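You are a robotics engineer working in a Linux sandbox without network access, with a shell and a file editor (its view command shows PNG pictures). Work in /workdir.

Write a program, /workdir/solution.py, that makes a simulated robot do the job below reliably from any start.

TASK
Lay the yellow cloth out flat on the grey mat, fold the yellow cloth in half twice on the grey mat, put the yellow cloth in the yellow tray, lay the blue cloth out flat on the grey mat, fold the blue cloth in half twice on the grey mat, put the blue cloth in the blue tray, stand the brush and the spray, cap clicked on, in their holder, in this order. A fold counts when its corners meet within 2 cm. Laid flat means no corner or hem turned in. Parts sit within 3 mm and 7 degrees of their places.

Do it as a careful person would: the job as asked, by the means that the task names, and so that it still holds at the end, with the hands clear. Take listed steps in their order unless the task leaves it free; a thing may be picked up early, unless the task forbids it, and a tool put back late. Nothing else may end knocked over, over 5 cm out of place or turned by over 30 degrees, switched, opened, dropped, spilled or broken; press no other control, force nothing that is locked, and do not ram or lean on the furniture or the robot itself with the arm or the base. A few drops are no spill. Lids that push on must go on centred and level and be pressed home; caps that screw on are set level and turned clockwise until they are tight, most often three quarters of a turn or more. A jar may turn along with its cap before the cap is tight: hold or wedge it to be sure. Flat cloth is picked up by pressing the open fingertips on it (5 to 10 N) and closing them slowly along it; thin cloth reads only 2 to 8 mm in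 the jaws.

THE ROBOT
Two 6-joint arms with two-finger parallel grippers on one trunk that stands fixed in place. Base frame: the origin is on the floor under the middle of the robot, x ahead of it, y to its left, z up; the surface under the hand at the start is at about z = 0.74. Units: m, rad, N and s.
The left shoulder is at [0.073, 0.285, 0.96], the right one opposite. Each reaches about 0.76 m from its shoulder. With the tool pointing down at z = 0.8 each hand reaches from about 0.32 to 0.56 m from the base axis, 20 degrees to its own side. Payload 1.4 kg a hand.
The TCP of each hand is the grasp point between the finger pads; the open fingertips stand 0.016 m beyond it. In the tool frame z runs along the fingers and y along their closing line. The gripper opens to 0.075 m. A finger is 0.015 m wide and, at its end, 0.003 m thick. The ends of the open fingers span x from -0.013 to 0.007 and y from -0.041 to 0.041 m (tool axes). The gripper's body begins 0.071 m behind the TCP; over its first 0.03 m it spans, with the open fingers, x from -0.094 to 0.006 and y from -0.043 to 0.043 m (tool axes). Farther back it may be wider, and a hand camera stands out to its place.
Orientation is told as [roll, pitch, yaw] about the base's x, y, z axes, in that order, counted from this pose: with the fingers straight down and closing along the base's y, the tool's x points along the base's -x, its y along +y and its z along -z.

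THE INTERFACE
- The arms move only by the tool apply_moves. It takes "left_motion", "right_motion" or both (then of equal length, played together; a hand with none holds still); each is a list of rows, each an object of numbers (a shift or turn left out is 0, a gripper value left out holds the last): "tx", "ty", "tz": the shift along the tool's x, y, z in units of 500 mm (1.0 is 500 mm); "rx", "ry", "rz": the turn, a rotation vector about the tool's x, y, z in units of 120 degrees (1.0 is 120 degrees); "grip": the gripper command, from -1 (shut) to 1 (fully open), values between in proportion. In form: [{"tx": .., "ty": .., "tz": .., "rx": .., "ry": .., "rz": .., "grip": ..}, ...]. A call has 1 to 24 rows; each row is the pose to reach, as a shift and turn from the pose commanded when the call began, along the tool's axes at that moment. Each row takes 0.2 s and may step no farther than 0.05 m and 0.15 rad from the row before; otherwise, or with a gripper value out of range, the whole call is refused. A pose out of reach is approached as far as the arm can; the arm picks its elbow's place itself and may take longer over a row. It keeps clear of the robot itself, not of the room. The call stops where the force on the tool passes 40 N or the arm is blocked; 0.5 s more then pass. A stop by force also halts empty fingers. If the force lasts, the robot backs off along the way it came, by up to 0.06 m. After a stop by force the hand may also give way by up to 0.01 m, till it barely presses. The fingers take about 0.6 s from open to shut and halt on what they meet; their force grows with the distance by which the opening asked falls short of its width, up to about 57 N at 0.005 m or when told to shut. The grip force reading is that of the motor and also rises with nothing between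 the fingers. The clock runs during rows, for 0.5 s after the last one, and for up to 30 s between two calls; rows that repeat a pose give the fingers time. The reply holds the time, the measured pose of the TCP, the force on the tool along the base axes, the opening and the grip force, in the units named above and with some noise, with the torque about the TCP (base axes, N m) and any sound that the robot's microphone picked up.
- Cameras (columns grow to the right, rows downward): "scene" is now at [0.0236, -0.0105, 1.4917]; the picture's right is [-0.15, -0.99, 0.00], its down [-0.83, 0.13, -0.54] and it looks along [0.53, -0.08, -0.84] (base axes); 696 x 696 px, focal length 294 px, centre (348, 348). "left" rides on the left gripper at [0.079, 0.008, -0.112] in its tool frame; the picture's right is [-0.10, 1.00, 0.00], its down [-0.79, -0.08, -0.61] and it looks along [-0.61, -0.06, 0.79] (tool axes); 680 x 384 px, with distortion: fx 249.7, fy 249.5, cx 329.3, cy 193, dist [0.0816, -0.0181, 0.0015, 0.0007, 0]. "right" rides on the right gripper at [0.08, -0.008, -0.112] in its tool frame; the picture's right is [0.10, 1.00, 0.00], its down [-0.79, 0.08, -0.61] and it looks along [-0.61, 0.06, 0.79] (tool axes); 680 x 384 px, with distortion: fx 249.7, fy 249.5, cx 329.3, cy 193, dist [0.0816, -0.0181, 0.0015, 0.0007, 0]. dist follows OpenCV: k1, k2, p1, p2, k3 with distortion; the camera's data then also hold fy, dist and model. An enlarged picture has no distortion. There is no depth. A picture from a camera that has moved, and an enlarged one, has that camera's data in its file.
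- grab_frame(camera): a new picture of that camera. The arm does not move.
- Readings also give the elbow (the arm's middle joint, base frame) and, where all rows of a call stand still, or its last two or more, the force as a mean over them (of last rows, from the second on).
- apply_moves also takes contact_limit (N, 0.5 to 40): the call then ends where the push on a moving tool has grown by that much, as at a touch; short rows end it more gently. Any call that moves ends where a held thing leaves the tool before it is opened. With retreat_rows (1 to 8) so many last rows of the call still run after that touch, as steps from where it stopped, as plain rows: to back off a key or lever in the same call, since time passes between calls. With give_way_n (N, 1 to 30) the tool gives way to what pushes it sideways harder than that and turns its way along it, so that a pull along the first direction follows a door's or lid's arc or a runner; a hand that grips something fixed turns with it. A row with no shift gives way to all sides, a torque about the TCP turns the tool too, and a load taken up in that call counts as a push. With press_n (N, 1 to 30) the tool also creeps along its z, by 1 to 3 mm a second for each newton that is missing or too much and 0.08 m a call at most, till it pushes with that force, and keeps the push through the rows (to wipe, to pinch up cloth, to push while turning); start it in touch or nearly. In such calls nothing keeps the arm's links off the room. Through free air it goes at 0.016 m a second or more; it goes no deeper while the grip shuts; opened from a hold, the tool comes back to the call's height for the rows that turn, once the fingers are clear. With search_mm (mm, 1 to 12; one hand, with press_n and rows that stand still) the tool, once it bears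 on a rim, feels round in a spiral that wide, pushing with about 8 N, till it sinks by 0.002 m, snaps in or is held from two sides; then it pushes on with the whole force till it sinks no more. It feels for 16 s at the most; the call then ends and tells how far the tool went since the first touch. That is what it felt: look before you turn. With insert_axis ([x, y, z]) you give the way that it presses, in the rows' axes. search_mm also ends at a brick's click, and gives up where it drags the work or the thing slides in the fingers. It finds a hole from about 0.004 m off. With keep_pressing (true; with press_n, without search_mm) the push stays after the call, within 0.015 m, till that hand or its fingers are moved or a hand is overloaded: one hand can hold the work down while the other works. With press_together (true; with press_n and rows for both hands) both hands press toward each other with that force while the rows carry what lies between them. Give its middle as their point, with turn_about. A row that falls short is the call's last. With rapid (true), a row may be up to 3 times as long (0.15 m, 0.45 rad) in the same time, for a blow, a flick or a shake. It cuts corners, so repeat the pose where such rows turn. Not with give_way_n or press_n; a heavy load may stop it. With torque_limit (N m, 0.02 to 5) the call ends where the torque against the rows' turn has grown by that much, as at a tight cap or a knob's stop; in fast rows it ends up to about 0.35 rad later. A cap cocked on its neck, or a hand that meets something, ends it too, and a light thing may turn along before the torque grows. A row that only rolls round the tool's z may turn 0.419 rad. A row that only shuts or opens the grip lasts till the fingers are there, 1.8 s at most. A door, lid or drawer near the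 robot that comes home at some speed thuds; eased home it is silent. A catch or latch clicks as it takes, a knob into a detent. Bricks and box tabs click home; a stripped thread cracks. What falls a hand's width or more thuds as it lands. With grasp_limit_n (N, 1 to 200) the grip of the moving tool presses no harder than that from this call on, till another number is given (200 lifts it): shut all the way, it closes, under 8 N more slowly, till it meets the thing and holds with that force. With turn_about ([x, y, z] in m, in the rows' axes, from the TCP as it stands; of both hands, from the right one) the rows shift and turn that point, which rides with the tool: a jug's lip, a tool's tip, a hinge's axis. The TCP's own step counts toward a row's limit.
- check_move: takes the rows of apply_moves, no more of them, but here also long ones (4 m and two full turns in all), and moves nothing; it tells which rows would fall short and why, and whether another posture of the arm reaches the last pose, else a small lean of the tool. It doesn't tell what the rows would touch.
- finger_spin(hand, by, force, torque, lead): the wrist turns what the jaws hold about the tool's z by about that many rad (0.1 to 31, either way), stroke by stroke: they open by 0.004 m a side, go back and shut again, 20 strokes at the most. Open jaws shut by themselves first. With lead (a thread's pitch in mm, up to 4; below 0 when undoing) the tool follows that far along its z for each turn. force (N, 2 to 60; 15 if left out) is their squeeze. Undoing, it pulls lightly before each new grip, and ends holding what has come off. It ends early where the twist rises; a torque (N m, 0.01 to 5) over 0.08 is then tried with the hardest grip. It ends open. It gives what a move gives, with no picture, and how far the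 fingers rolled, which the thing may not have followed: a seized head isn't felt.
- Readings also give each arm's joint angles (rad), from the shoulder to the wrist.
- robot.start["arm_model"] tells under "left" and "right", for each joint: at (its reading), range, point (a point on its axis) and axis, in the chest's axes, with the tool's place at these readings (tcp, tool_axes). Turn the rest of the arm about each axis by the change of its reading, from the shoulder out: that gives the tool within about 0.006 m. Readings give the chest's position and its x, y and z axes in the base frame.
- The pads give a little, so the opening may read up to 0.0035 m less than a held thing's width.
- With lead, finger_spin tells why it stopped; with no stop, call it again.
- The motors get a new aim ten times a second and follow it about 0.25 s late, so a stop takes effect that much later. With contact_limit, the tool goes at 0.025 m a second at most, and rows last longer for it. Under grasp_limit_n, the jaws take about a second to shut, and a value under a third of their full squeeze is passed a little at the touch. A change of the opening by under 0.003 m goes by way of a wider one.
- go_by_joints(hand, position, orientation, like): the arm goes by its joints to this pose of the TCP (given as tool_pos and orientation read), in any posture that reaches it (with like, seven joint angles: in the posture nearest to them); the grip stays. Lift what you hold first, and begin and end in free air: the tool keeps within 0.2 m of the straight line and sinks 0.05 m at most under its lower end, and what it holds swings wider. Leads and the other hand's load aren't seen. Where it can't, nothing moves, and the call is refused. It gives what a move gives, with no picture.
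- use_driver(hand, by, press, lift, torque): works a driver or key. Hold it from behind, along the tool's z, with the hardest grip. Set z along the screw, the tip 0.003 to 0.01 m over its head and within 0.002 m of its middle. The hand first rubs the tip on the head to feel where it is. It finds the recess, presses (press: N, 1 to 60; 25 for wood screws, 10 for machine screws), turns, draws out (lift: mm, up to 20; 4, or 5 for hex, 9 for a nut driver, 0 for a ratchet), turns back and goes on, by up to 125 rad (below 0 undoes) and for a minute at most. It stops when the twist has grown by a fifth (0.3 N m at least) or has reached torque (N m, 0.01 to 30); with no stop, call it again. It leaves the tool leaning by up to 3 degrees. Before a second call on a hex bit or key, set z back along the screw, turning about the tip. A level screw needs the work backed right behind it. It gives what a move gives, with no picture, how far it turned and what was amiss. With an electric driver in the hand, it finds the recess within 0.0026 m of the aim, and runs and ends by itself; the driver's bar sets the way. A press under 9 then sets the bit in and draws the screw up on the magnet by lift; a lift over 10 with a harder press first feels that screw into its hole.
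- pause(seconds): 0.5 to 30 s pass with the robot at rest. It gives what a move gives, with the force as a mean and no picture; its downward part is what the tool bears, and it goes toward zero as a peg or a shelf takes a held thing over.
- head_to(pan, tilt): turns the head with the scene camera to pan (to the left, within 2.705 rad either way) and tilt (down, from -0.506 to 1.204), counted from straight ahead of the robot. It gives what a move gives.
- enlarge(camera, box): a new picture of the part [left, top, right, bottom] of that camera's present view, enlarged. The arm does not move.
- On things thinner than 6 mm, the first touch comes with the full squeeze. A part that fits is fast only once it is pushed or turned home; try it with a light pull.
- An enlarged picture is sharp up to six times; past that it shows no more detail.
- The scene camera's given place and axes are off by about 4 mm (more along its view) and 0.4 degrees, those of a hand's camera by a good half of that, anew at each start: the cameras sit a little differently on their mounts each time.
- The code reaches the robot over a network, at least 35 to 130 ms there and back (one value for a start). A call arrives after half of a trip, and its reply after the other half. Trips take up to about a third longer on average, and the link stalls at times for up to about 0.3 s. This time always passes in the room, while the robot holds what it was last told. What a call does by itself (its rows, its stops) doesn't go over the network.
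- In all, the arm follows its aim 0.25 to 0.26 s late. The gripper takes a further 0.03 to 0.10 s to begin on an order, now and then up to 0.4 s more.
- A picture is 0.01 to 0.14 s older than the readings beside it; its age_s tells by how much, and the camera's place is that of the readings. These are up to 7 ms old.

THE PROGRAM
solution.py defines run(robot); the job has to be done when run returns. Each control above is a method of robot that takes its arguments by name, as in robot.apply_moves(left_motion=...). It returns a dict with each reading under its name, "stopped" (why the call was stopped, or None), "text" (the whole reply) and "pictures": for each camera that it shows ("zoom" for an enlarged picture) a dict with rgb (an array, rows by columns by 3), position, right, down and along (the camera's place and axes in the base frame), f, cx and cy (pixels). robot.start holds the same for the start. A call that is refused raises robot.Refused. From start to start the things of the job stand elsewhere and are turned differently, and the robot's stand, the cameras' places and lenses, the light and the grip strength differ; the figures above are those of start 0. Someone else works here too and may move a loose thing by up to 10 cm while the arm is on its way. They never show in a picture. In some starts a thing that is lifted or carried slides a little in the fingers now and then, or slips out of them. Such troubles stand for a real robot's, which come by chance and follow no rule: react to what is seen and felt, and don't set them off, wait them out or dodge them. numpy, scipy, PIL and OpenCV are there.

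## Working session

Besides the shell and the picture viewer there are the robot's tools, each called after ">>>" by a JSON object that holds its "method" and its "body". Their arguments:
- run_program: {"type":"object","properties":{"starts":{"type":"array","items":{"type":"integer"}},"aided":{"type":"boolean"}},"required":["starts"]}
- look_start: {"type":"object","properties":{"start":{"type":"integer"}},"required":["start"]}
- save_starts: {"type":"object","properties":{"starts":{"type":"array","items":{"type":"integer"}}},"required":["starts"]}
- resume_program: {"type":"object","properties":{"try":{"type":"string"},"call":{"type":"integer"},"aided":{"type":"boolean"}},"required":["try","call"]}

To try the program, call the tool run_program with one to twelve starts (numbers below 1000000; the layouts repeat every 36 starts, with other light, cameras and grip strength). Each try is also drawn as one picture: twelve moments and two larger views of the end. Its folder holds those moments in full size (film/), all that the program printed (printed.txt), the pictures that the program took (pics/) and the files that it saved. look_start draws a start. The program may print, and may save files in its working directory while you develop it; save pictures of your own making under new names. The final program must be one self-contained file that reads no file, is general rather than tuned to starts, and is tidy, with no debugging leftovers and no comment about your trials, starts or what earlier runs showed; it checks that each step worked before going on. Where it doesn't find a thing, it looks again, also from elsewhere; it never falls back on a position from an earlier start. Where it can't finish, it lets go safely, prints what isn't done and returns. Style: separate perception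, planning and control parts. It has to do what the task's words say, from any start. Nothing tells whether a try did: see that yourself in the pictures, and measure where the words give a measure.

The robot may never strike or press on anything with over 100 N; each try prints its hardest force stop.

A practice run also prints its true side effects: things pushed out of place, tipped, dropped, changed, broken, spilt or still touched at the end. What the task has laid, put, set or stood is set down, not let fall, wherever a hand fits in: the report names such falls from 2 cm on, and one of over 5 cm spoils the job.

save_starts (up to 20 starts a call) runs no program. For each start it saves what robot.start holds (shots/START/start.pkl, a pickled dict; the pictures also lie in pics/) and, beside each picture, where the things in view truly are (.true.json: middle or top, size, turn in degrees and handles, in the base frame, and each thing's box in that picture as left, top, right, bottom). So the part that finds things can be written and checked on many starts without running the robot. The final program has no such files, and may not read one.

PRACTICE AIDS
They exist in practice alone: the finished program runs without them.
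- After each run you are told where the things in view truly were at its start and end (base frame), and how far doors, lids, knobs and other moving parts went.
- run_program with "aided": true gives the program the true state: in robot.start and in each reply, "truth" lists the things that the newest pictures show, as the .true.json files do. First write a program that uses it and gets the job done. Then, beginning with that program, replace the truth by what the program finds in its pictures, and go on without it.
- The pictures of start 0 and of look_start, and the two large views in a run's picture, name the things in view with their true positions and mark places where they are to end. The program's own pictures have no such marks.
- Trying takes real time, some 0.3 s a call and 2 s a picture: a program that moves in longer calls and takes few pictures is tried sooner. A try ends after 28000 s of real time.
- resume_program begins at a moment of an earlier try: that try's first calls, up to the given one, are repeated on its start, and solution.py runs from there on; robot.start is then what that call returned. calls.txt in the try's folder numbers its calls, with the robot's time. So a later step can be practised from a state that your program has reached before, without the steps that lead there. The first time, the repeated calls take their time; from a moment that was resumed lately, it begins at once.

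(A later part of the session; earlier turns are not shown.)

```bash
cd /workdir && ls && wc -l src/*.py dev/*.py && ls runs | tail -20
```

```text
build.py
dev
kin0.py
pics
runs
shots
solution.py
src
start0
tbl.py
    24 src/00_head.py
   240 src/10_geometry.py
   167 src/20_calib.py
   167 src/30_cloth.py
   103 src/40_plan.py
   157 src/45_clothplan.py
   176 src/50_control.py
    52 src/60_setup.py
  1127 dev/S.py
    61 dev/cal0.py
    40 dev/cal1.py
    13 dev/cal2.py
    32 dev/cal3.py
    41 dev/dbg.py
    10 dev/e1.py
    32 dev/e2.py
    13 dev/e3.py
    46 dev/e4.py
    37 dev/e5.py
   126 dev/lib0.py
    50 dev/meet.py
    11 dev/meet2.py
    15 dev/mont.py
    19 dev/tips.py
    53 dev/xlib.py
  2812 total
010_start24
010_start31
010_start34
010_start4
010_start5
011_start14
011_start32
011_start6
012_start14
013_start14
013_start32
013_start6
014_start32
014_start6
015_start0
015_start12
015_start14
015_start32
015_start6
015_start7
```

```bash
cd /workdir && cat src/00_head.py src/10_geometry.py
```

```text
"""Fold two cloths into their trays, then stand the brush and the capped spray in their holder.

Parts: geometry and models, perception, planning, control, and the job itself.
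Lengths are in metres, in a frame in which the mat lies level at TABLE.
"""
import itertools
from dataclasses import dataclass

import cv2
import numpy as np
from scipy import ndimage
from scipy.optimize import least_squares
from scipy.spatial.transform import Rotation

HANDS = ("left", "right")
SIDE = {"left": 1.0, "right": -1.0}
TABLE = 0.74
MAT_HALF = 0.17
UP = np.array([0.0, 0.0, 1.0])


class Failed(Exception):
    """A step did not work and has no further remedy."""


# ----------------------------------------------------------------------------
# Geometry and models
# ----------------------------------------------------------------------------

POINTING_DOWN = np.diag([-1.0, 1.0, -1.0])
TIP = np.array([0.0, 0.0, 0.016])
FULL_OPENING = 0.075
HAND_BALLS = np.vstack([np.linspace(first, last, count) * [1, side, 1, 1] for side in (-1, 1) for first, last, count in (
    ([0.0, 0.024, 0.01, 0.006], [-0.025, 0.03, -0.06, 0.021], 4),  # finger
    ([-0.092, 0.051, -0.088, 0.012], [0.006, 0.071, -0.088, 0.012], 5),  # body
    ([-0.092, 0.017, -0.088, 0.012], [0.006, 0.024, -0.088, 0.012], 3),
    ([0.079, 0.004, -0.112, 0.018], [0.0, 0.0, -0.15, 0.011], 3),  # camera
    ([-0.044, 0.0, -0.12, 0.035], [-0.044, 0.0, -0.145, 0.04], 2))])  # barrel


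def rot(vector):
    return cv2.Rodrigues(np.asarray(vector, float))[0]


def rot_vector(matrix):
    return Rotation.from_matrix(matrix).as_rotvec()


def unit(vector):
    vector = np.asarray(vector, float)
    return vector / max(np.linalg.norm(vector), 1e-12)


def norm(vector):
    return float(np.linalg.norm(vector))


def heading(vector):
    return float(np.arctan2(vector[1], vector[0]))


def along(angle):
    return np.array([np.cos(angle), np.sin(angle)])


def left_of(vector):
    return np.array([-vector[1], vector[0]])


def wrap(angle, period=2 * np.pi):
    return (angle + period / 2) % period - period / 2


def at(xy, height=0.0):
    """The point that lies so high above the table."""
    return np.array([xy[0], xy[1], TABLE + height])


def tool_axes(yaw, lean=0.0):
    """Fingers down, leaning forward along yaw, with a level closing line."""
    return rot([0, 0, yaw]) @ rot([0, -lean, 0]) @ POINTING_DOWN


@dataclass
class Pose:
    p: np.ndarray
    R: np.ndarray

    def moved(self, shift):
        return Pose(self.p + shift, self.R)

    def led(self, lead):
        """This pose shifted and turned by a lead that is given in the base's axes."""
        return Pose(self.p + lead.p, lead.R @ self.R)

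    def towards(self, other, share):
        turn = rot_vector(self.R.T @ other.R)
        return Pose(self.p + share * (other.p - self.p), self.R @ rot(share * turn))

    @property
    def tip(self):
        return self.p + self.R @ TIP


def tip_pose(point, axes):
    """The tool pose that has the fingertips at this point."""
    return Pose(np.asarray(point, float) - axes @ TIP, axes)


class Arm:
    """Kinematics of one arm, and the errors between its readings and its true pose."""

    UPPER, FORE, DROP = 0.264, np.array([0.245, 0.0, 0.06]), 0.074
    WRIST_TO_TCP = np.array([0.044, 0.0, 0.1664])
    LOW = np.array([-2.583, -1.535, 0.66, -1.535, 0.035, -2.059])
    HIGH = np.array([3.019, 2.059, 2.55, 1.535, 3.106, 2.059])

    STIFFNESS = np.array([70.0, 70.0, 70.0, 14.0, 12.0, 10.0])

    def __init__(self, hand):
        self.side = SIDE[hand]
        self.base = np.array([0.06, 0.3 * self.side, 0.96])
        self.errors = np.zeros(18)  # joints, base turn, base shift, camera turn, camera shift

    def chain(self, q):
        """Tool pose and the joints' places for these joint angles."""
        R = rot([0, 0, -self.side * q[0]])
        shoulder = self.base + R @ [0.02, 0, 0]
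        R = R @ rot([0, q[1], 0])
        elbow = shoulder + R @ [0, 0, self.UPPER]
        R = R @ rot([0, q[2] - np.pi / 2, 0])
        forearm_end = elbow + R @ self.FORE
        R = R @ rot([0, q[3] - np.pi / 2, 0])
        wrist = forearm_end + R @ [0, 0, -self.DROP]
        R = R @ rot([self.side * (q[4] - np.pi / 2), 0, 0]) @ rot([0, 0, self.side * q[5]]) @ POINTING_DOWN
        return Pose(wrist + R @ self.WRIST_TO_TCP, R), np.array([shoulder, elbow, forearm_end, wrist])

    def joints(self, pose):
        """Joint angles for a pose; the arm is stretched out toward one beyond its length."""
        wrist = pose.p - pose.R @ self.WRIST_TO_TCP - self.base
        azimuth = heading(wrist)
        M = rot([0, 0, -azimuth]) @ pose.R @ POINTING_DOWN
        pitch, sway, roll = np.arctan2(M[0, 2], M[2, 2]), -np.arcsin(M[1, 2]), np.arctan2(M[1, 0], M[1, 1])
        r = norm(wrist[:2]) - 0.02 + self.DROP * np.sin(pitch)
        z = wrist[2] + self.DROP * np.cos(pitch)
        upper, fore, span = self.UPPER, norm(self.FORE), np.hypot(r, z)
        span = float(np.clip(span, upper - fore + 1e-6, upper + fore - 1e-6))
        q2 = np.pi / 2 - np.arctan2(z, r) - np.arccos((upper ** 2 + span ** 2 - fore ** 2) / (2 * upper * span))
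        q3 = np.arccos((span ** 2 - upper ** 2 - fore ** 2) / (2 * upper * fore)) + np.arctan2(self.FORE[2], self.FORE[0])
        return np.array([-self.side * azimuth, q2, q3, pitch - q2 - q3 + np.pi,
                         np.pi / 2 + self.side * sway, self.side * roll])

    def margin(self, pose):
        """How far (rad) the nearest joint is from its end; negative out of reach."""
        q = self.joints(pose) - self.errors[:6]
        return float(min((q - self.LOW).min(), (self.HIGH - q).min()))

    def _offset(self, pose, change):
        """The pose that the arm takes when its joints turn on by so much."""
        q = self.joints(pose)
        turned = self.chain(q + change)[0]
        return Pose(pose.p + turned.p - self.chain(q)[0].p, turned.R)

    def give(self, pose, force):
        """How far the command must lead the tool for the soft joints to push with this force."""
        q = self.joints(pose)
        here = self.chain(q)[0]
        levers = np.array([self.chain(q + step)[0].p - here.p for step in 1e-5 * np.eye(6)]) / 1e-5
        ahead = self.chain(q + levers @ force / self.STIFFNESS)[0]
        return Pose(ahead.p - here.p, ahead.R @ here.R.T)

    def balls(self, pose):
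        """Middles and radii of balls that stand for the hand and the forearm."""
        _, elbow, forearm_end, wrist = self.chain(self.joints(pose))[1]
        arm = [[*wrist, 0.05], [*(wrist + forearm_end) / 2, 0.063], [*forearm_end, 0.062],
               *([*(forearm_end + share * (elbow - forearm_end)), 0.045] for share in (0.2, 0.4, 0.6, 0.8, 1.0))]
        return np.vstack([np.c_[pose.p + HAND_BALLS[:, :3] @ pose.R.T, HAND_BALLS[:, 3]], arm])

    def true_pose(self, reading, errors=None):
        errors = self.errors if errors is None else errors
        pose = self._offset(reading, errors[:6])
        turn = rot(errors[6:9])
        return Pose(self.base + errors[9:12] + turn @ (pose.p - self.base), turn @ pose.R)

    def reading_for(self, pose):
        """The reading at which the tool truly has this pose."""
        turn = rot(self.errors[6:9]).T
        pose = Pose(self.base + turn @ (pose.p - self.base - self.errors[9:12]), turn @ pose.R)
        return self._offset(pose, -self.errors[:6])

    def true_camera(self, reading, camera, errors=None):
        """The hand camera's true pose, from the tool's reading and the camera's told pose."""
        errors = self.errors if errors is None else errors
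        tool = self.true_pose(reading, errors)
        place = reading.R.T @ (camera.p - reading.p) + errors[15:18]
        return Pose(tool.p + tool.R @ place, tool.R @ rot(errors[12:15]) @ reading.R.T @ camera.R)


def clearance(balls, others):
    return float((np.linalg.norm(balls[:, None, :3] - others[:, :3], axis=-1) - balls[:, 3:] - others[:, 3]).min())


class View:
    """A picture with its camera."""

    def __init__(self, picture):
        self.rgb = np.asarray(picture["rgb"])
        self.told = Pose(np.array(picture["position"], float),
                         Rotation.from_matrix(np.stack([picture[k] for k in ("right", "down", "along")], 1)).as_matrix())
        self.pose = self.told
        self.focal = np.array([picture["f"], picture.get("fy", picture["f"])], float)
        self.centre = np.array([picture["cx"], picture["cy"]], float)
        self.dist = np.array(picture.get("dist", np.zeros(5)), float)

    def project(self, points, pose=None):
        pose = pose or self.pose
        local = (np.asarray(points, float) - pose.p) @ pose.R
        depth = np.maximum(local[..., 2], 1e-3)
        x, y = local[..., 0] / depth, local[..., 1] / depth
        if self.dist.any():
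            k1, k2, p1, p2 = self.dist[:4]
            r2 = np.minimum(x * x + y * y, 3.0)
            gain = 1 + k1 * r2 + k2 * r2 * r2
            x, y = (x * gain + 2 * p1 * x * y + p2 * (r2 + 2 * x * x),
                    y * gain + 2 * p2 * x * y + p1 * (r2 + 2 * y * y))
        return np.stack([x, y], -1) * self.focal + self.centre

    def rays(self, pixels):
        flat = (np.asarray(pixels, float).reshape(-1, 1, 2) - self.centre) / self.focal
        flat = cv2.undistortPoints(flat, np.eye(3), self.dist).reshape(-1, 2)
        return (np.c_[flat, np.ones(len(flat))] @ self.pose.R.T).reshape(np.shape(pixels)[:-1] + (3,))

    def on_level(self, pixels, height=0.0):
        """Where these pixels' rays meet the level so high above the table."""
        rays = self.rays(pixels)
        return self.pose.p + rays * ((TABLE + height - self.pose.p[2]) / rays[..., 2:])

    def sample(self, image, points):
        pixels = self.project(points).astype(np.float32)
        return cv2.remap(image, pixels[..., 0], pixels[..., 1], cv2.INTER_LINEAR)


class Grid:
    """A raster over the table, seen from above with the far side at the top."""

    def __init__(self, middle, half, step):
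        self.step = step
        self.shape = tuple(int(round(2 * h / step)) + 1 for h in np.broadcast_to(half, 2))
        self.origin = np.asarray(middle, float)[:2] + (np.array(self.shape) - 1) / 2 * step

    def place(self, pixels):
        return self.origin - np.asarray(pixels, float)[..., ::-1] * self.step

    def pixel(self, places):
        return ((self.origin - np.asarray(places, float)[..., :2]) / self.step)[..., ::-1]

    def points(self, height=0.0):
        rows, columns = np.indices(self.shape)
        return np.dstack([self.place(np.dstack([columns, rows])), np.full(self.shape, TABLE + height)])

    def look_up(self, image, places):
        pixels = self.pixel(places)
        return ndimage.map_coordinates(image.astype(np.float32), [pixels[..., 1], pixels[..., 0]], order=1)
```

```bash
cd /workdir && cat src/20_calib.py src/30_cloth.py
```

```text
# ----------------------------------------------------------------------------
# Perception: the mat, and the cameras' and arms' errors measured against it
# ----------------------------------------------------------------------------

SQUARE = np.array([[-1.0, -1.0], [1.0, -1.0], [1.0, 1.0], [-1.0, 1.0]])


@dataclass
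class Square:
    """The mat or a tray."""
    middle: np.ndarray
    yaw: float

    def place(self, offsets):
        return self.middle + np.asarray(offsets, float) @ rot([0, 0, self.yaw])[:2, :2].T

    def offset(self, places):
        return (np.asarray(places, float) - self.middle) @ rot([0, 0, self.yaw])[:2, :2]

    def outline(self, count=60):
        """Points along the four edges, and their outward normals."""
        corners = self.place(SQUARE * MAT_HALF)
        points, normals = [], []
        for a, b in zip(corners, np.roll(corners, -1, 0)):
            points += [at(a + share * (b - a)) for share in np.linspace(0.02, 0.98, count)]
            normals += [np.r_[-left_of(unit(b - a)), 0.0]] * count
        return np.array(points), np.array(normals)


def brightness(rgb):
    return rgb.astype(np.float32).mean(-1)


def saturation(rgb):
    high = rgb.max(-1).astype(np.float32)
    return (high - rgb.min(-1)) / (high + 1)


def find_mat(view):
    """The grey square within a bright rim of table, or None."""
    grid = Grid([0.5, 0.0], [0.45, 0.6], 0.004)
    top = view.sample(view.rgb, grid.points())
    light, plain = np.log(brightness(top) + 5), (saturation(top) < 0.33).astype(np.float32)
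    size = int(round(2 * MAT_HALF / grid.step))

    def mean(image, width):
        return ndimage.uniform_filter(image, width, mode="nearest")

    inside = mean(light, size - 3)
    rim = (mean(light, size + 9) * (size + 9) ** 2 - mean(light, size + 1) * (size + 1) ** 2) / (16 * size + 80)
    spread = np.sqrt(np.maximum(mean(light ** 2, size - 3) - inside ** 2, 0))
    score = (rim - inside - spread) * mean(plain, size - 3)
    row, column = np.unravel_index(score.argmax(), score.shape)
    return Square(grid.place([column, row]), 0.0) if score.max() > 0.15 else None


def match_mat_edges(view, pose, points, normals, radius, hidden):
    """For each outline point, the nearest step from grey mat to bright table."""
    pixels = view.project(points, pose)
    tangent = view.project(points + 0.002 * np.cross(normals, UP), pose) - pixels
    across = tangent[:, ::-1] * [1, -1] / (np.linalg.norm(tangent, axis=1, keepdims=True) + 1e-9)
    across *= np.sign(((view.project(points + 0.002 * normals, pose) - pixels) * across).sum(1))[:, None]
    steps = np.arange(-radius - 3, radius + 3.1, 0.5)
    line = np.moveaxis(pixels[:, None] + steps[None, :, None] * across[:, None], -1, 0)[::-1]
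    light = ndimage.map_coordinates(brightness(view.rgb), line, order=1, cval=np.nan)
    tint = ndimage.map_coordinates(np.maximum(saturation(view.rgb), hidden), line, order=1, cval=1.0)
    contrast = np.nan_to_num((light[:, 10:] - light[:, :-10]) / (light[:, 10:] + light[:, :-10] + 1))
    fitting = (contrast > 0.15) & (tint[:, 10:] < 0.3) & (tint[:, :-10] < 0.35) & (light[:, :-10] > 30)
    slope = np.nan_to_num(light[:, 6:-4] - light[:, 4:-6]) * fitting
    peak = slope.max(1, keepdims=True)
    near = abs(np.arange(slope.shape[1]) - slope.argmax(1)[:, None]) < 5
    weight = np.clip(slope - 0.3 * peak, 0, None) * near + 1e-12
    shift = (weight * steps[5:-5]).sum(1) / weight.sum(1)
    found = (peak[:, 0] > 6) & ((points - pose.p) @ pose.R[:, 2] > 0.05)
    return points[found], (pixels + shift[:, None] * across)[found], across[found]


def fit_camera_to_mat(view, mat, radii, hidden=0.0):
    """The camera's pose by the mat's edges and how sure it is (information matrix), or None."""
    outline = mat.outline()
    change = np.zeros(6)

    def pose(x):
        return Pose(view.pose.p + x[3:], rot(x[:3]) @ view.pose.R)

    for radius in radii:
        points, pixels, across = match_mat_edges(view, pose(change), *outline, radius, hidden)
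        if len(points) < 60:
            return None

        def residuals(x):
            gaps = ((view.project(points, pose(x)) - pixels) * across).sum(1)
            return np.r_[gaps, x[:3] / 0.12, x[3:] / 0.03]

        fit = least_squares(residuals, change, loss="soft_l1" if radius > 10 else "cauchy",
                            f_scale=max(0.5, radius / 10))
        change = fit.x
    if (abs(fit.fun[:-6]) < 0.6).sum() < max(60, 0.7 * len(points)):
        return None
    return pose(change), fit.jac.T @ fit.jac / 0.3 ** 2


def gripper_shadow(view):
    """Where the open gripper stands in its own camera's picture."""
    hull = np.array([[262, 155], [278, 155], [282, 270], [388, 270], [388, 145], [412, 145], [565, 280],
                     [565, 384], [115, 384], [115, 280]])
    return cv2.fillPoly(np.zeros(view.rgb.shape[:2], np.float32), [hull], 1.0)


@dataclass
class Sighting:
    """One picture of the mat from a hand: what was read and what was measured."""
    reading: Pose
    told: Pose
    seen: Pose
    information: np.ndarray


def fingertip_pixels(view):
    """The ends of the two dark fingers in an enlarged picture of them against the wall, or None."""
    light = cv2.GaussianBlur(brightness(view.rgb), (0, 0), 0.8)
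    labels, _ = ndimage.label(light < 0.45 * (np.median(light[:60]) + np.percentile(light, 8)))
    tips = []
    for bottom in np.array_split(labels[-1], 2):
        if not bottom.any():
            return None
        rows, columns = np.nonzero(labels == np.bincount(bottom[bottom > 0]).argmax())
        end = rows < rows.min() + 8
        tips.append([columns[end].mean(), rows[end].mean()])
    return np.array(tips)


def fingertip_gaps(view, reading, width):
    """A function of the arm's errors: how far the fingertips are seen from where they are, or None."""
    pixels = fingertip_pixels(view)
    if pixels is None:
        return None
    rays = view.rays(pixels) @ view.pose.R @ view.told.R.T @ reading.R
    place = reading.R.T @ (view.told.p - reading.p)
    known = np.array([[0.0047, side * (width / 2 + 0.002)] for side in (-1, 1)])

    def gaps(errors):
        origin, turned = place + errors[15:18], rays @ rot(errors[12:15]).T
        seen = origin + turned * (TIP[2] - origin[2]) / turned[:, 2:]
        return (seen[:, :2] - known).ravel() / 0.0003

    return gaps if abs(gaps(np.zeros(18))).max() < 40 else None


def fit_arm_errors(arm, sightings, fingertips=None):
    """The arm's errors that best explain the sightings, and the fingertips' places in a picture."""
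    prior = np.repeat([0.03, 0.012, 0.01, 0.004, 0.0025], [6, 3, 3, 3, 3])
    play = np.diag(np.repeat([0.002, 0.0006], 3) ** 2)
    weights = [np.linalg.cholesky(np.linalg.inv(np.linalg.inv(s.information) + play)).T for s in sightings]

    def residuals(errors):
        gaps = [errors / prior]
        for sighting, weight in zip(sightings, weights):
            camera = arm.true_camera(sighting.reading, sighting.told, errors)
            gaps.append(weight @ np.r_[rot_vector(sighting.seen.R @ camera.R.T), sighting.seen.p - camera.p])
        if fingertips:
            gaps.append(fingertips(errors))
        return np.concatenate(gaps)

    return least_squares(residuals, arm.errors, x_scale=prior, loss="soft_l1", f_scale=2.0).x

# ----------------------------------------------------------------------------
# Perception: trays and cloths
# ----------------------------------------------------------------------------

COLOURS = {"yellow": (24, 122), "blue": (106, 95), "red": (0, 120), "teal": (84, 85)}  # hue, least saturation
TRAY_HALF, TRAY_RIM, TRAY_FLOOR = 0.088, 0.02, 0.004
CLOTH_HEIGHT = 0.002


def colour_mask(view, colour):
    hue, least = COLOURS[colour]
    hsv = cv2.cvtColor(cv2.GaussianBlur(view.rgb, (0, 0), 0.7), cv2.COLOR_RGB2HSV).astype(np.float32)
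    return ((abs(wrap(hsv[..., 0] - hue, 180)) < 11) & (hsv[..., 1] > least) & (hsv[..., 2] > 25)).astype(np.uint8)


def hull_mask(view, points):
    hull = cv2.convexHull(np.round(view.project(points) * 8).astype(np.int32))
    return cv2.fillConvexPoly(np.zeros(view.rgb.shape[:2], np.uint8), hull, 1, shift=3)


def tray_box(tray, margin=0.0):
    return [at(place, height) for place in tray.place(SQUARE * (TRAY_HALF + margin)) for height in (0.0, TRAY_RIM)]


def find_tray(view, colour):
    """The square of this colour that has a tray's size, or None."""
    mask = colour_mask(view, colour).astype(np.float32)
    grid = Grid(view.on_level(np.array(mask.shape[::-1]) / 2), 0.45, 0.003)
    top = view.sample(mask, grid.points(TRAY_RIM / 2))
    size, best = int(2 * TRAY_HALF / grid.step), (0.0, None)
    for yaw in np.radians(np.arange(-45, 45, 5)):
        turn = cv2.getRotationMatrix2D(tuple((np.array(top.shape) - 1) / 2), -np.degrees(yaw), 1.0)
        turned = cv2.warpAffine(top, turn, top.shape)
        inside, near, far = (cv2.blur(turned, (n, n)) * n * n for n in (size - 2, size + 4, size + 10))
        score = 3 * inside / (size - 2) ** 2 - 2 - (far - near) / (12 * size + 84)
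        row, column = np.unravel_index(score.argmax(), score.shape)
        pixel = cv2.invertAffineTransform(turn) @ [column, row, 1]
        best = max(best, (score.max(), Square(grid.place(pixel), yaw)), key=lambda pair: pair[0])
    return refine_tray(view, mask, best[1]) if best[0] > 0.35 else None


def refine_tray(view, mask, tray):
    """Fit the tray's silhouette to the mask's border."""
    inner = cv2.distanceTransform(mask.astype(np.uint8), cv2.DIST_L2, 5)
    distance = cv2.distanceTransform(1 - mask.astype(np.uint8), cv2.DIST_L2, 5) - inner
    shares = np.linspace(0.12, 0.88, 15)[:, None]

    def gaps(x):
        square, points = Square(x[:2], x[2]), []
        corners = square.place(SQUARE * TRAY_HALF)
        for a, b in zip(corners, np.roll(corners, -1, 0)):
            faces_camera = left_of(b - a) @ (view.pose.p[:2] - a) < 0
            points += [at(place, 0.002 if faces_camera else TRAY_RIM) for place in a + shares * (b - a)]
        return ndimage.map_coordinates(distance, view.project(points).T[::-1], order=1, mode="nearest")

    x = least_squares(gaps, [*tray.middle, tray.yaw], loss="cauchy", f_scale=2.0, x_scale=[0.01, 0.01, 0.1],
                      diff_step=None).x
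    return Square(x[:2], x[2])


def resampled(loop, step=0.001):
    closed = np.vstack([loop, loop[:1]])
    length = np.r_[0, np.cumsum(np.linalg.norm(np.diff(closed, axis=0), axis=1))]
    marks = np.arange(0, length[-1], step)
    return np.stack([np.interp(marks, length, closed[:, k]) for k in (0, 1)], 1)


def signed_area(loop):
    return 0.5 * float(np.sum(loop[:, 0] * np.roll(loop[:, 1], -1) - loop[:, 1] * np.roll(loop[:, 0], -1)))


@dataclass
class Corner:
    """A sharp turn of a cloth's outline, which runs counterclockwise."""
    place: np.ndarray
    index: int
    edges: np.ndarray  # directions of the outline's two arms: the one before, the one after
    lengths: np.ndarray  # how far they run straight
    angle: float
    quality: float  # near 1 for a flat, single, right-angled corner

    @property
    def inward(self):
        return unit(self.edges.sum(0))


class Cloth:
    """A cloth as one picture shows it, laid onto the table's plane."""

    def __init__(self, view, mask, hidden, height):
        self.view, self.mask, self.height = view, mask, height
        contour = max(cv2.findContours(mask, cv2.RETR_EXTERNAL, cv2.CHAIN_APPROX_NONE)[0], key=len)[:, 0]
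        contour = ndimage.gaussian_filter1d(contour.astype(float), 1.0, axis=0, mode="wrap")
        outline = resampled(view.on_level(contour, height)[:, :2])
        self.outline = outline if signed_area(outline) > 0 else outline[::-1]
        self.area = signed_area(self.outline)
        self.grid = Grid((outline.min(0) + outline.max(0)) / 2, np.ptp(outline, axis=0) / 2 + 0.02, 0.001)
        self.filled = cv2.fillPoly(np.zeros(self.grid.shape, np.uint8),
                                   [np.round(self.grid.pixel(outline)).astype(np.int32)], 1)
        self.depth = cv2.distanceTransform(self.filled, cv2.DIST_L2, 5) * self.grid.step
        self.middle = self.grid.place(np.argwhere(self.filled).mean(0)[::-1])
        self.top = view.sample(view.rgb, self.grid.points(height))
        self.creases = self._creases()
        pixels = np.round(view.project([at(place, height) for place in self.outline])).astype(int)
        pixels = np.clip(pixels, 0, np.array(mask.shape[::-1]) - 1)
        self.cut = cv2.dilate(hidden, np.ones((9, 9), np.uint8))[pixels[:, 1], pixels[:, 0]] > 0
        self.corners = self._corners()

    def _creases(self):
        """The steepness of the shading within the outline, in shares of the brightness per millimetre."""
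        inside = (self.depth > 0.0025).astype(np.float32)
        light = np.log(self.top.max(-1).astype(np.float32) + 5)
        smooth = cv2.GaussianBlur(light * inside, (0, 0), 1.5) / (cv2.GaussianBlur(inside, (0, 0), 1.5) + 1e-6)
        return np.hypot(*np.gradient(smooth)) * inside

    def stretch(self, index, first, last):
        return self.outline[np.arange(index + first, index + last, np.sign(last - first)) % len(self.outline)]

    def _angles(self, span):
        before, after = (np.roll(self.outline, k, 0) - self.outline for k in (span, -span))
        return (np.arctan2(*before.T[::-1]) - np.arctan2(*after.T[::-1])) % (2 * np.pi)

    def _straight(self, index, way):
        """How far the outline runs from this point without leaving its chord."""
        arm = self.stretch(index, 2 * way, min(400, len(self.outline) // 2) * way)
        for count in range(10, len(arm), 3):
            if abs((arm[:count] - arm[0]) @ left_of(unit(arm[count] - arm[0]))).max() > 0.0015 + 1.5e-5 * count:
                return norm(arm[count - 3] - self.outline[index])
        return norm(arm[-1] - self.outline[index])

    def _corners(self):
        sharp, wide = self._angles(9), self._angles(30)
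        turn = sharp + self._angles(18)
        peaks = (turn == ndimage.minimum_filter1d(turn, 21, mode="wrap")) & (sharp < 2.5)
        corners = []
        for index in np.nonzero(peaks & ~ndimage.maximum_filter1d(self.cut, 21, mode="wrap"))[0]:
            arms = [self.stretch(index, 3 * way, 22 * way) for way in (-1, 1)]
            edges = np.array([unit(arm[-7:].mean(0) - arm[:7].mean(0)) for arm in arms])
            angle = (heading(edges[0]) - heading(edges[1])) % (2 * np.pi)
            place = self.outline[index]
            if 0.5 < angle < 2.4:
                normals = np.array([left_of(edge) for edge in edges])
                meeting = np.linalg.solve(normals, [n @ arm.mean(0) for n, arm in zip(normals, arms)])
                place = meeting if norm(meeting - place) < 0.005 else place
            shape = np.array([(sharp[index] - 1.68) / 0.3, (angle - np.pi / 2) / 0.25, (wide[index] - np.pi / 2) / 0.35])
            near = (np.linalg.norm(self.grid.points()[..., :2] - place, axis=-1) < 0.04) & (self.depth > 0.003)
            creased = np.percentile(self.creases[near], 92) if near.any() else 1.0
            quality = np.exp(-shape @ shape / 4) / (1 + (creased / 0.03) ** 2)
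            lengths = np.array([self._straight(index, way) for way in (-1, 1)])
            corners.append(Corner(place, int(index), edges, lengths, angle, float(quality)))
        return corners


def find_cloth(view, colour, tray=None, hidden=None, height=CLOTH_HEIGHT):
    """The largest patch of this colour outside its tray, or None."""
    hidden = np.zeros(view.rgb.shape[:2], np.uint8) if hidden is None else hidden.astype(np.uint8)
    hidden[[0, -1]] = hidden[:, [0, -1]] = 1
    if tray is not None:
        hidden |= hull_mask(view, tray_box(tray, 0.004))
    mask = cv2.morphologyEx(colour_mask(view, colour) & (1 - hidden), cv2.MORPH_OPEN, np.ones((2, 2), np.uint8))
    mask = np.maximum(mask, np.roll(mask, -1, (0, 1))) & colour_mask(view, colour) & (1 - hidden)
    count, labels, stats, _ = cv2.connectedComponentsWithStats(mask)
    if count < 2 or stats[1:, cv2.CC_STAT_AREA].max() < 600:
        return None
    return Cloth(view, (labels == 1 + stats[1:, cv2.CC_STAT_AREA].argmax()).astype(np.uint8), hidden, height)
```

```bash
cd /workdir && cat src/40_plan.py src/45_clothplan.py
```

```text
# ----------------------------------------------------------------------------
# Planning: hand poses
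# ----------------------------------------------------------------------------

JOINT_MARGIN, ARM_GAP = 0.12, 0.012
MOST_LEAN = 0.7
PINCH_OPENING = 0.04


@dataclass
class Pinch:
    """Where and how a hand sets its open fingertips on the table."""
    place: np.ndarray
    yaw: float
    lean: float
    opening: float = PINCH_OPENING

    def pose(self, height=0.0):
        return tip_pose(at(self.place, height + 0.005 * abs(np.sin(self.lean))), tool_axes(self.yaw, self.lean))


@dataclass
class Hold:
    """Where a hand holds cloth in the air; tilt is the level direction of its fingers, times the angle."""
    point: np.ndarray
    yaw: float
    tilt: np.ndarray

    def pose(self):
        return tip_pose(self.point, rot(np.r_[-left_of(self.tilt), 0.0]) @ tool_axes(self.yaw))


def in_reach(arm, *poses):
    return all(arm.margin(pose) > JOINT_MARGIN for pose in poses)


def arms_apart(arms, poses):
    return clearance(*(arms[hand].balls(poses[hand]) for hand in HANDS)) > ARM_GAP


def feasible_yaw(arm, point, yaw):
    """The nearest yaw that the wrist's roll allows there."""
    azimuth = heading(point[:2] - arm.base[:2])
    return float(np.clip(yaw, azimuth - 1.8, azimuth + 1.8))


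def reachable_hold(arm, point, yaw, tilt=(0.0, 0.0)):
    """The hold nearest to the wished one that the arm can take, or None."""
    outward = unit(point[:2] - arm.base[:2])
    yaw = feasible_yaw(arm, point, yaw)
    for more in sorted(np.arange(-0.6, 1.3, 0.05), key=abs):
        hold = Hold(point, yaw, np.asarray(tilt) + more * outward)
        if in_reach(arm, hold.pose()):
            return hold
    return None


def pair_of_holds(arms, points, yaws, least_spread=0.1):
    """Holds for both hands, tilted away from each other as far as it takes, or None."""
    across = unit(points["left"][:2] - points["right"][:2])
    for spread in np.arange(least_spread, 0.9, 0.05):
        holds = {hand: reachable_hold(arms[hand], points[hand], yaws[hand], -SIDE[hand] * spread * across)
                 for hand in HANDS}
        if all(holds.values()) and arms_apart(arms, {hand: hold.pose() for hand, hold in holds.items()}):
            return holds
    return None


def pinch_place(cloth, target, yaw, opening=PINCH_OPENING, inset=0.002):
    """The place nearest to the target at which both fingertips stand on the cloth, or None."""
    places = Grid(target, 0.05, 0.002).points()[..., :2].reshape(-1, 2)
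    feet = SQUARE * [0.005, opening / 2 + 0.002] @ rot([0, 0, yaw])[:2, :2].T
    places = places[cloth.grid.look_up(cloth.depth, places[:, None] + feet).min(1) >= inset]
    return places[np.linalg.norm(places - target, axis=1).argmin()] if len(places) else None


def pinch_options(arm, cloth, target, yaw_cost, opening=PINCH_OPENING, yaws=None):
    """The pinches near a point of the cloth that the arm can take, each with its cost, the cheapest first."""
    options = []
    for yaw in np.radians(np.arange(-180, 180, 15)) if yaws is None else yaws:
        place = pinch_place(cloth, target, yaw, opening)
        if place is None:
            continue
        yaw = heading(place - arm.base[:2]) + wrap(yaw - heading(place - arm.base[:2]))
        for lean in np.arange(-0.3, MOST_LEAN + 0.01, 0.1):
            pinch = Pinch(place, yaw, lean, opening)
            if in_reach(arm, pinch.pose(), pinch.pose(0.05)):
                options.append((yaw_cost(yaw) + 2 * (lean - 0.1) ** 2 + 20 * norm(place - target), pinch))
    return sorted(options, key=lambda option: option[0])


def pair_of_pinches(arms, options, most=60):
    """The cheapest pair among both hands' options that keeps the arms apart, and its cost; or None."""
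    balls = {hand: [arms[hand].balls(pinch.pose()) for _, pinch in options[hand][:most]] for hand in HANDS}
    pairs = sorted(itertools.product(*(range(len(balls[hand])) for hand in HANDS)),
                   key=lambda pair: options["left"][pair[0]][0] + options["right"][pair[1]][0])
    for left, right in pairs:
        if clearance(balls["left"][left], balls["right"][right]) > ARM_GAP:
            chosen = {"left": options["left"][left], "right": options["right"][right]}
            return sum(cost for cost, _ in chosen.values()), {hand: pinch for hand, (_, pinch) in chosen.items()}
    return None


# ----------------------------------------------------------------------------
# Planning: spreading, folding and stowing a cloth
# ----------------------------------------------------------------------------

CLOTH_SIDE = 0.25


@dataclass
class Carry:
    """A pinch by one or both hands, the way they then go, and how they let go."""
    pinches: dict
    way: list  # poses per hand, step by step
    spread: dict = None  # per hand, poses on the table: where the jaws start to open, are open, and stop


def turned(vector, angle):
    return np.asarray(vector, float) @ rot([0, 0, angle])[:2, :2].T


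def level_pinches(arm, places, yaw, opening=PINCH_OPENING):
    """Each lean at which the arm can set its fingertips down at all these places, the best first."""
    leans = sorted(np.arange(-0.4, MOST_LEAN + 0.01, 0.1), key=lambda lean: abs(lean - 0.12))
    rows = ([Pinch(place, yaw, lean, opening) for place in places] for lean in leans)
    return [row for row in rows if in_reach(arm, *(pinch.pose() for pinch in row), row[-1].pose(0.04))]


def spreading(arm, inner, yaw, onward, opening=PINCH_OPENING):
    """Ways to open the jaws on the table so that the pleat is drawn out, the inner finger ending at inner."""
    outward = left_of(along(yaw))
    outward *= np.sign(outward @ onward)
    end = inner + opening / 2 * outward
    return level_pinches(arm, [inner - 0.02 * onward, end - 0.015 * onward, end], yaw, opening)


def pair_way(arms, stations, yaws):
    """Both hands' poses along stations of (middle, height, gap, turn), or None."""
    way = []
    for middle, height, gap, turn in stations:
        points = {hand: at(middle + SIDE[hand] * gap / 2 * along(np.pi / 2 + turn), height) for hand in HANDS}
        holds = pair_of_holds(arms, points, {hand: yaws[hand] + turn for hand in HANDS})
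        if holds is None:
            return None
        way.append({hand: hold.pose() for hand, hold in holds.items()})
    return way


def rising(start, end, count=3):
    """Stations from one to the other that gain their height early."""
    return [tuple(a + (min(1.0, 1.5 * share) if k == 1 else share) * (b - a) for k, (a, b) in enumerate(zip(start, end)))
            for share in np.linspace(0, 1, count + 1)]


def laying(length):
    """How far short of its end, and how high, a hand goes that lays down cloth hanging so long."""
    return [(length + 0.045, length + 0.025), (length + 0.015, length - 0.005), (length / 2 + 0.015, length / 2),
            (0.025, 0.015), (0.0, 0.004)]


def station_of(pinches, height):
    across = pinches["left"].place - pinches["right"].place
    return (pinches["left"].place + pinches["right"].place) / 2, height, norm(across), wrap(heading(across) - np.pi / 2)


def plan_hang(arms, cloth, first, second, targets, length=CLOTH_SIDE):
    """Lift the cloth by two corners that follow each other, and lay it down at one of the targets."""
    plans = []
    for way, corners in ((1.0, {"right": first, "left": second}), (-1.0, {"left": first, "right": second})):
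        if abs(wrap(heading(corners["left"].place - corners["right"].place) - np.pi / 2)) > 1.9:
            continue
        hems = {hand: corner.edges[int(corner is first)] for hand, corner in corners.items()}
        zero = {hand: heading(hems[hand]) + SIDE[hand] * np.pi / 2 for hand in HANDS}
        options = {}
        for hand in HANDS:
            best = zero[hand] - way * SIDE[hand] * np.radians(52)
            options[hand] = pinch_options(arms[hand], cloth, corners[hand].place,
                                          lambda yaw: 2 * wrap(yaw - best, np.pi) ** 2 + 3 * max(0, abs(wrap(yaw - zero[hand] + SIDE[hand] * 0.7)) - 1.7),
                                          yaws=[best + turn + half for turn in (-0.25, 0, 0.25, 0.5) for half in (0, np.pi)])
        pair = pair_of_pinches(arms, options)
        if pair is None:
            continue
        cost, pinches = pair
        yaws = {hand: wrap(pinches[hand].yaw - zero[hand] + SIDE[hand] * 0.7) - SIDE[hand] * 0.7 for hand in HANDS}
        held = {}
        for hand, pinch in pinches.items():
            fingers = pinch.place + np.outer([-1, 1], left_of(along(pinch.yaw))) * pinch.opening / 2
            held[hand] = turned(max(fingers - corners[hand].place, key=norm), -zero[hand])
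        gap = length + 0.004 - sum(abs(point[1]) for point in held.values())
        inset = np.mean([abs(point[0]) for point in held.values()])
        hang, onward = CLOTH_SIDE - inset, np.array([way, 0.0])
        for rank, target in enumerate(targets):
            end = target + onward * (CLOTH_SIDE / 2 - inset)
            spreads = {hand: spreading(arms[hand], end + [0, SIDE[hand] * gap / 2], yaws[hand], onward) for hand in HANDS}
            spread = next(({"left": left, "right": right} for left, right in itertools.product(*spreads.values())
                           if arms_apart(arms, {"left": left[0].pose(), "right": right[0].pose()})), None)
            stations = [(end - onward * (short + 0.02), height, gap, 0.0) for short, height in laying(hang)[:-1]]
            start = station_of(pinches, 0.04)
            poses = spread and pair_way(arms, rising((*start[:2], min(start[2], gap), start[3]), stations[0]) + stations[1:], yaws)
            if poses:
                poses.append({hand: spread[hand][0].pose(0.004) for hand in HANDS})
                plans.append((cost + 0.2 * rank + 0.3 * abs(start[3]), Carry(pinches, poses, spread)))
                break
    return min(plans, key=lambda plan: plan[0], default=None)


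def plan_drag(arm, hand, cloth, corner, route, height):
    """Draw the cloth by a corner along a route, and lay that corner out at its end."""
    onward = unit(route[-1] - route[-2] if len(route) > 1 else route[0] - corner.place)
    turn = wrap(heading(onward) - heading(-corner.inward))
    best = heading(corner.inward) + np.pi / 2
    options = pinch_options(arm, cloth, corner.place, lambda yaw: 2 * wrap(yaw - best, np.pi) ** 2,
                            yaws=[best + more + half for more in (-0.6, -0.3, 0, 0.3, 0.6) for half in (0, np.pi)])
    for _, pinch in options[:30]:
        for share in (1.0, 0.7, 0.4):
            yaw = pinch.yaw + share * turn
            spreads = spreading(arm, route[-1], yaw, onward) if feasible_yaw(arm, route[-1], yaw) == yaw else []
            if not spreads:
                continue
            places = [pinch.place, *route[:-1], route[-1] - 0.06 * onward]
            holds = [reachable_hold(arm, at(place, z), pinch.yaw + k / (len(places) - 1) * share * turn)
                     for k, (place, z) in enumerate(zip(places, np.broadcast_to(height, len(places))))]
            if all(holds):
                way = [pinch.pose(0.03), *(hold.pose() for hold in holds), spreads[0][0].pose(0.004)]
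                return Carry({hand: pinch}, [{hand: pose} for pose in way], {hand: spreads[0]})
    return None


def plan_fold(arms, ends, length, target, onward, inset):
    """Pinch a cloth at both ends of its middle line, lift it double and lay it down with its middle at target."""
    plans, line = [], unit(ends[0] - ends[1])
    places = [ends[0] - inset * line, ends[1] + inset * line]
    for order in (places, places[::-1]):
        options = {hand: [(2 * (row[0].lean - 0.1) ** 2 + 0.1 * abs(wrap(row[0].yaw - heading(place - arms[hand].base[:2]))), row[0])
                          for yaw in (heading(line), heading(-line))
                          for row in level_pinches(arms[hand], [place], feasible_turn(arms[hand], place, yaw))]
                   for hand, place in zip(HANDS, order)}
        pair = pair_of_pinches(arms, options)
        if pair is None:
            continue
        cost, pinches = pair
        start = station_of(pinches, 0.03)
        gap, turn = start[2] + 0.003, start[3] + wrap(heading(onward) - start[3], np.pi)
        yaws = {hand: pinches[hand].yaw - start[3] for hand in HANDS}
        hang = length / 2 - PINCH_OPENING / 2
        end = target + onward * (hang - length / 4)
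        stations = [(start[0], hang + 0.025, gap, start[3])] + [(end - onward * short, height, gap, turn) for short, height in laying(hang)]
        way = pair_way(arms, stations, yaws)
        if way:
            plans.append((cost, Carry(pinches, [{hand: pinch.pose(0.03) for hand, pinch in pinches.items()}] + way)))
    return min(plans, key=lambda plan: plan[0], default=(0, None))[1]


def feasible_turn(arm, place, yaw):
    """The same direction, counted within half a turn of the arm's own."""
    azimuth = heading(place - arm.base[:2])
    return azimuth + wrap(yaw - azimuth)
```

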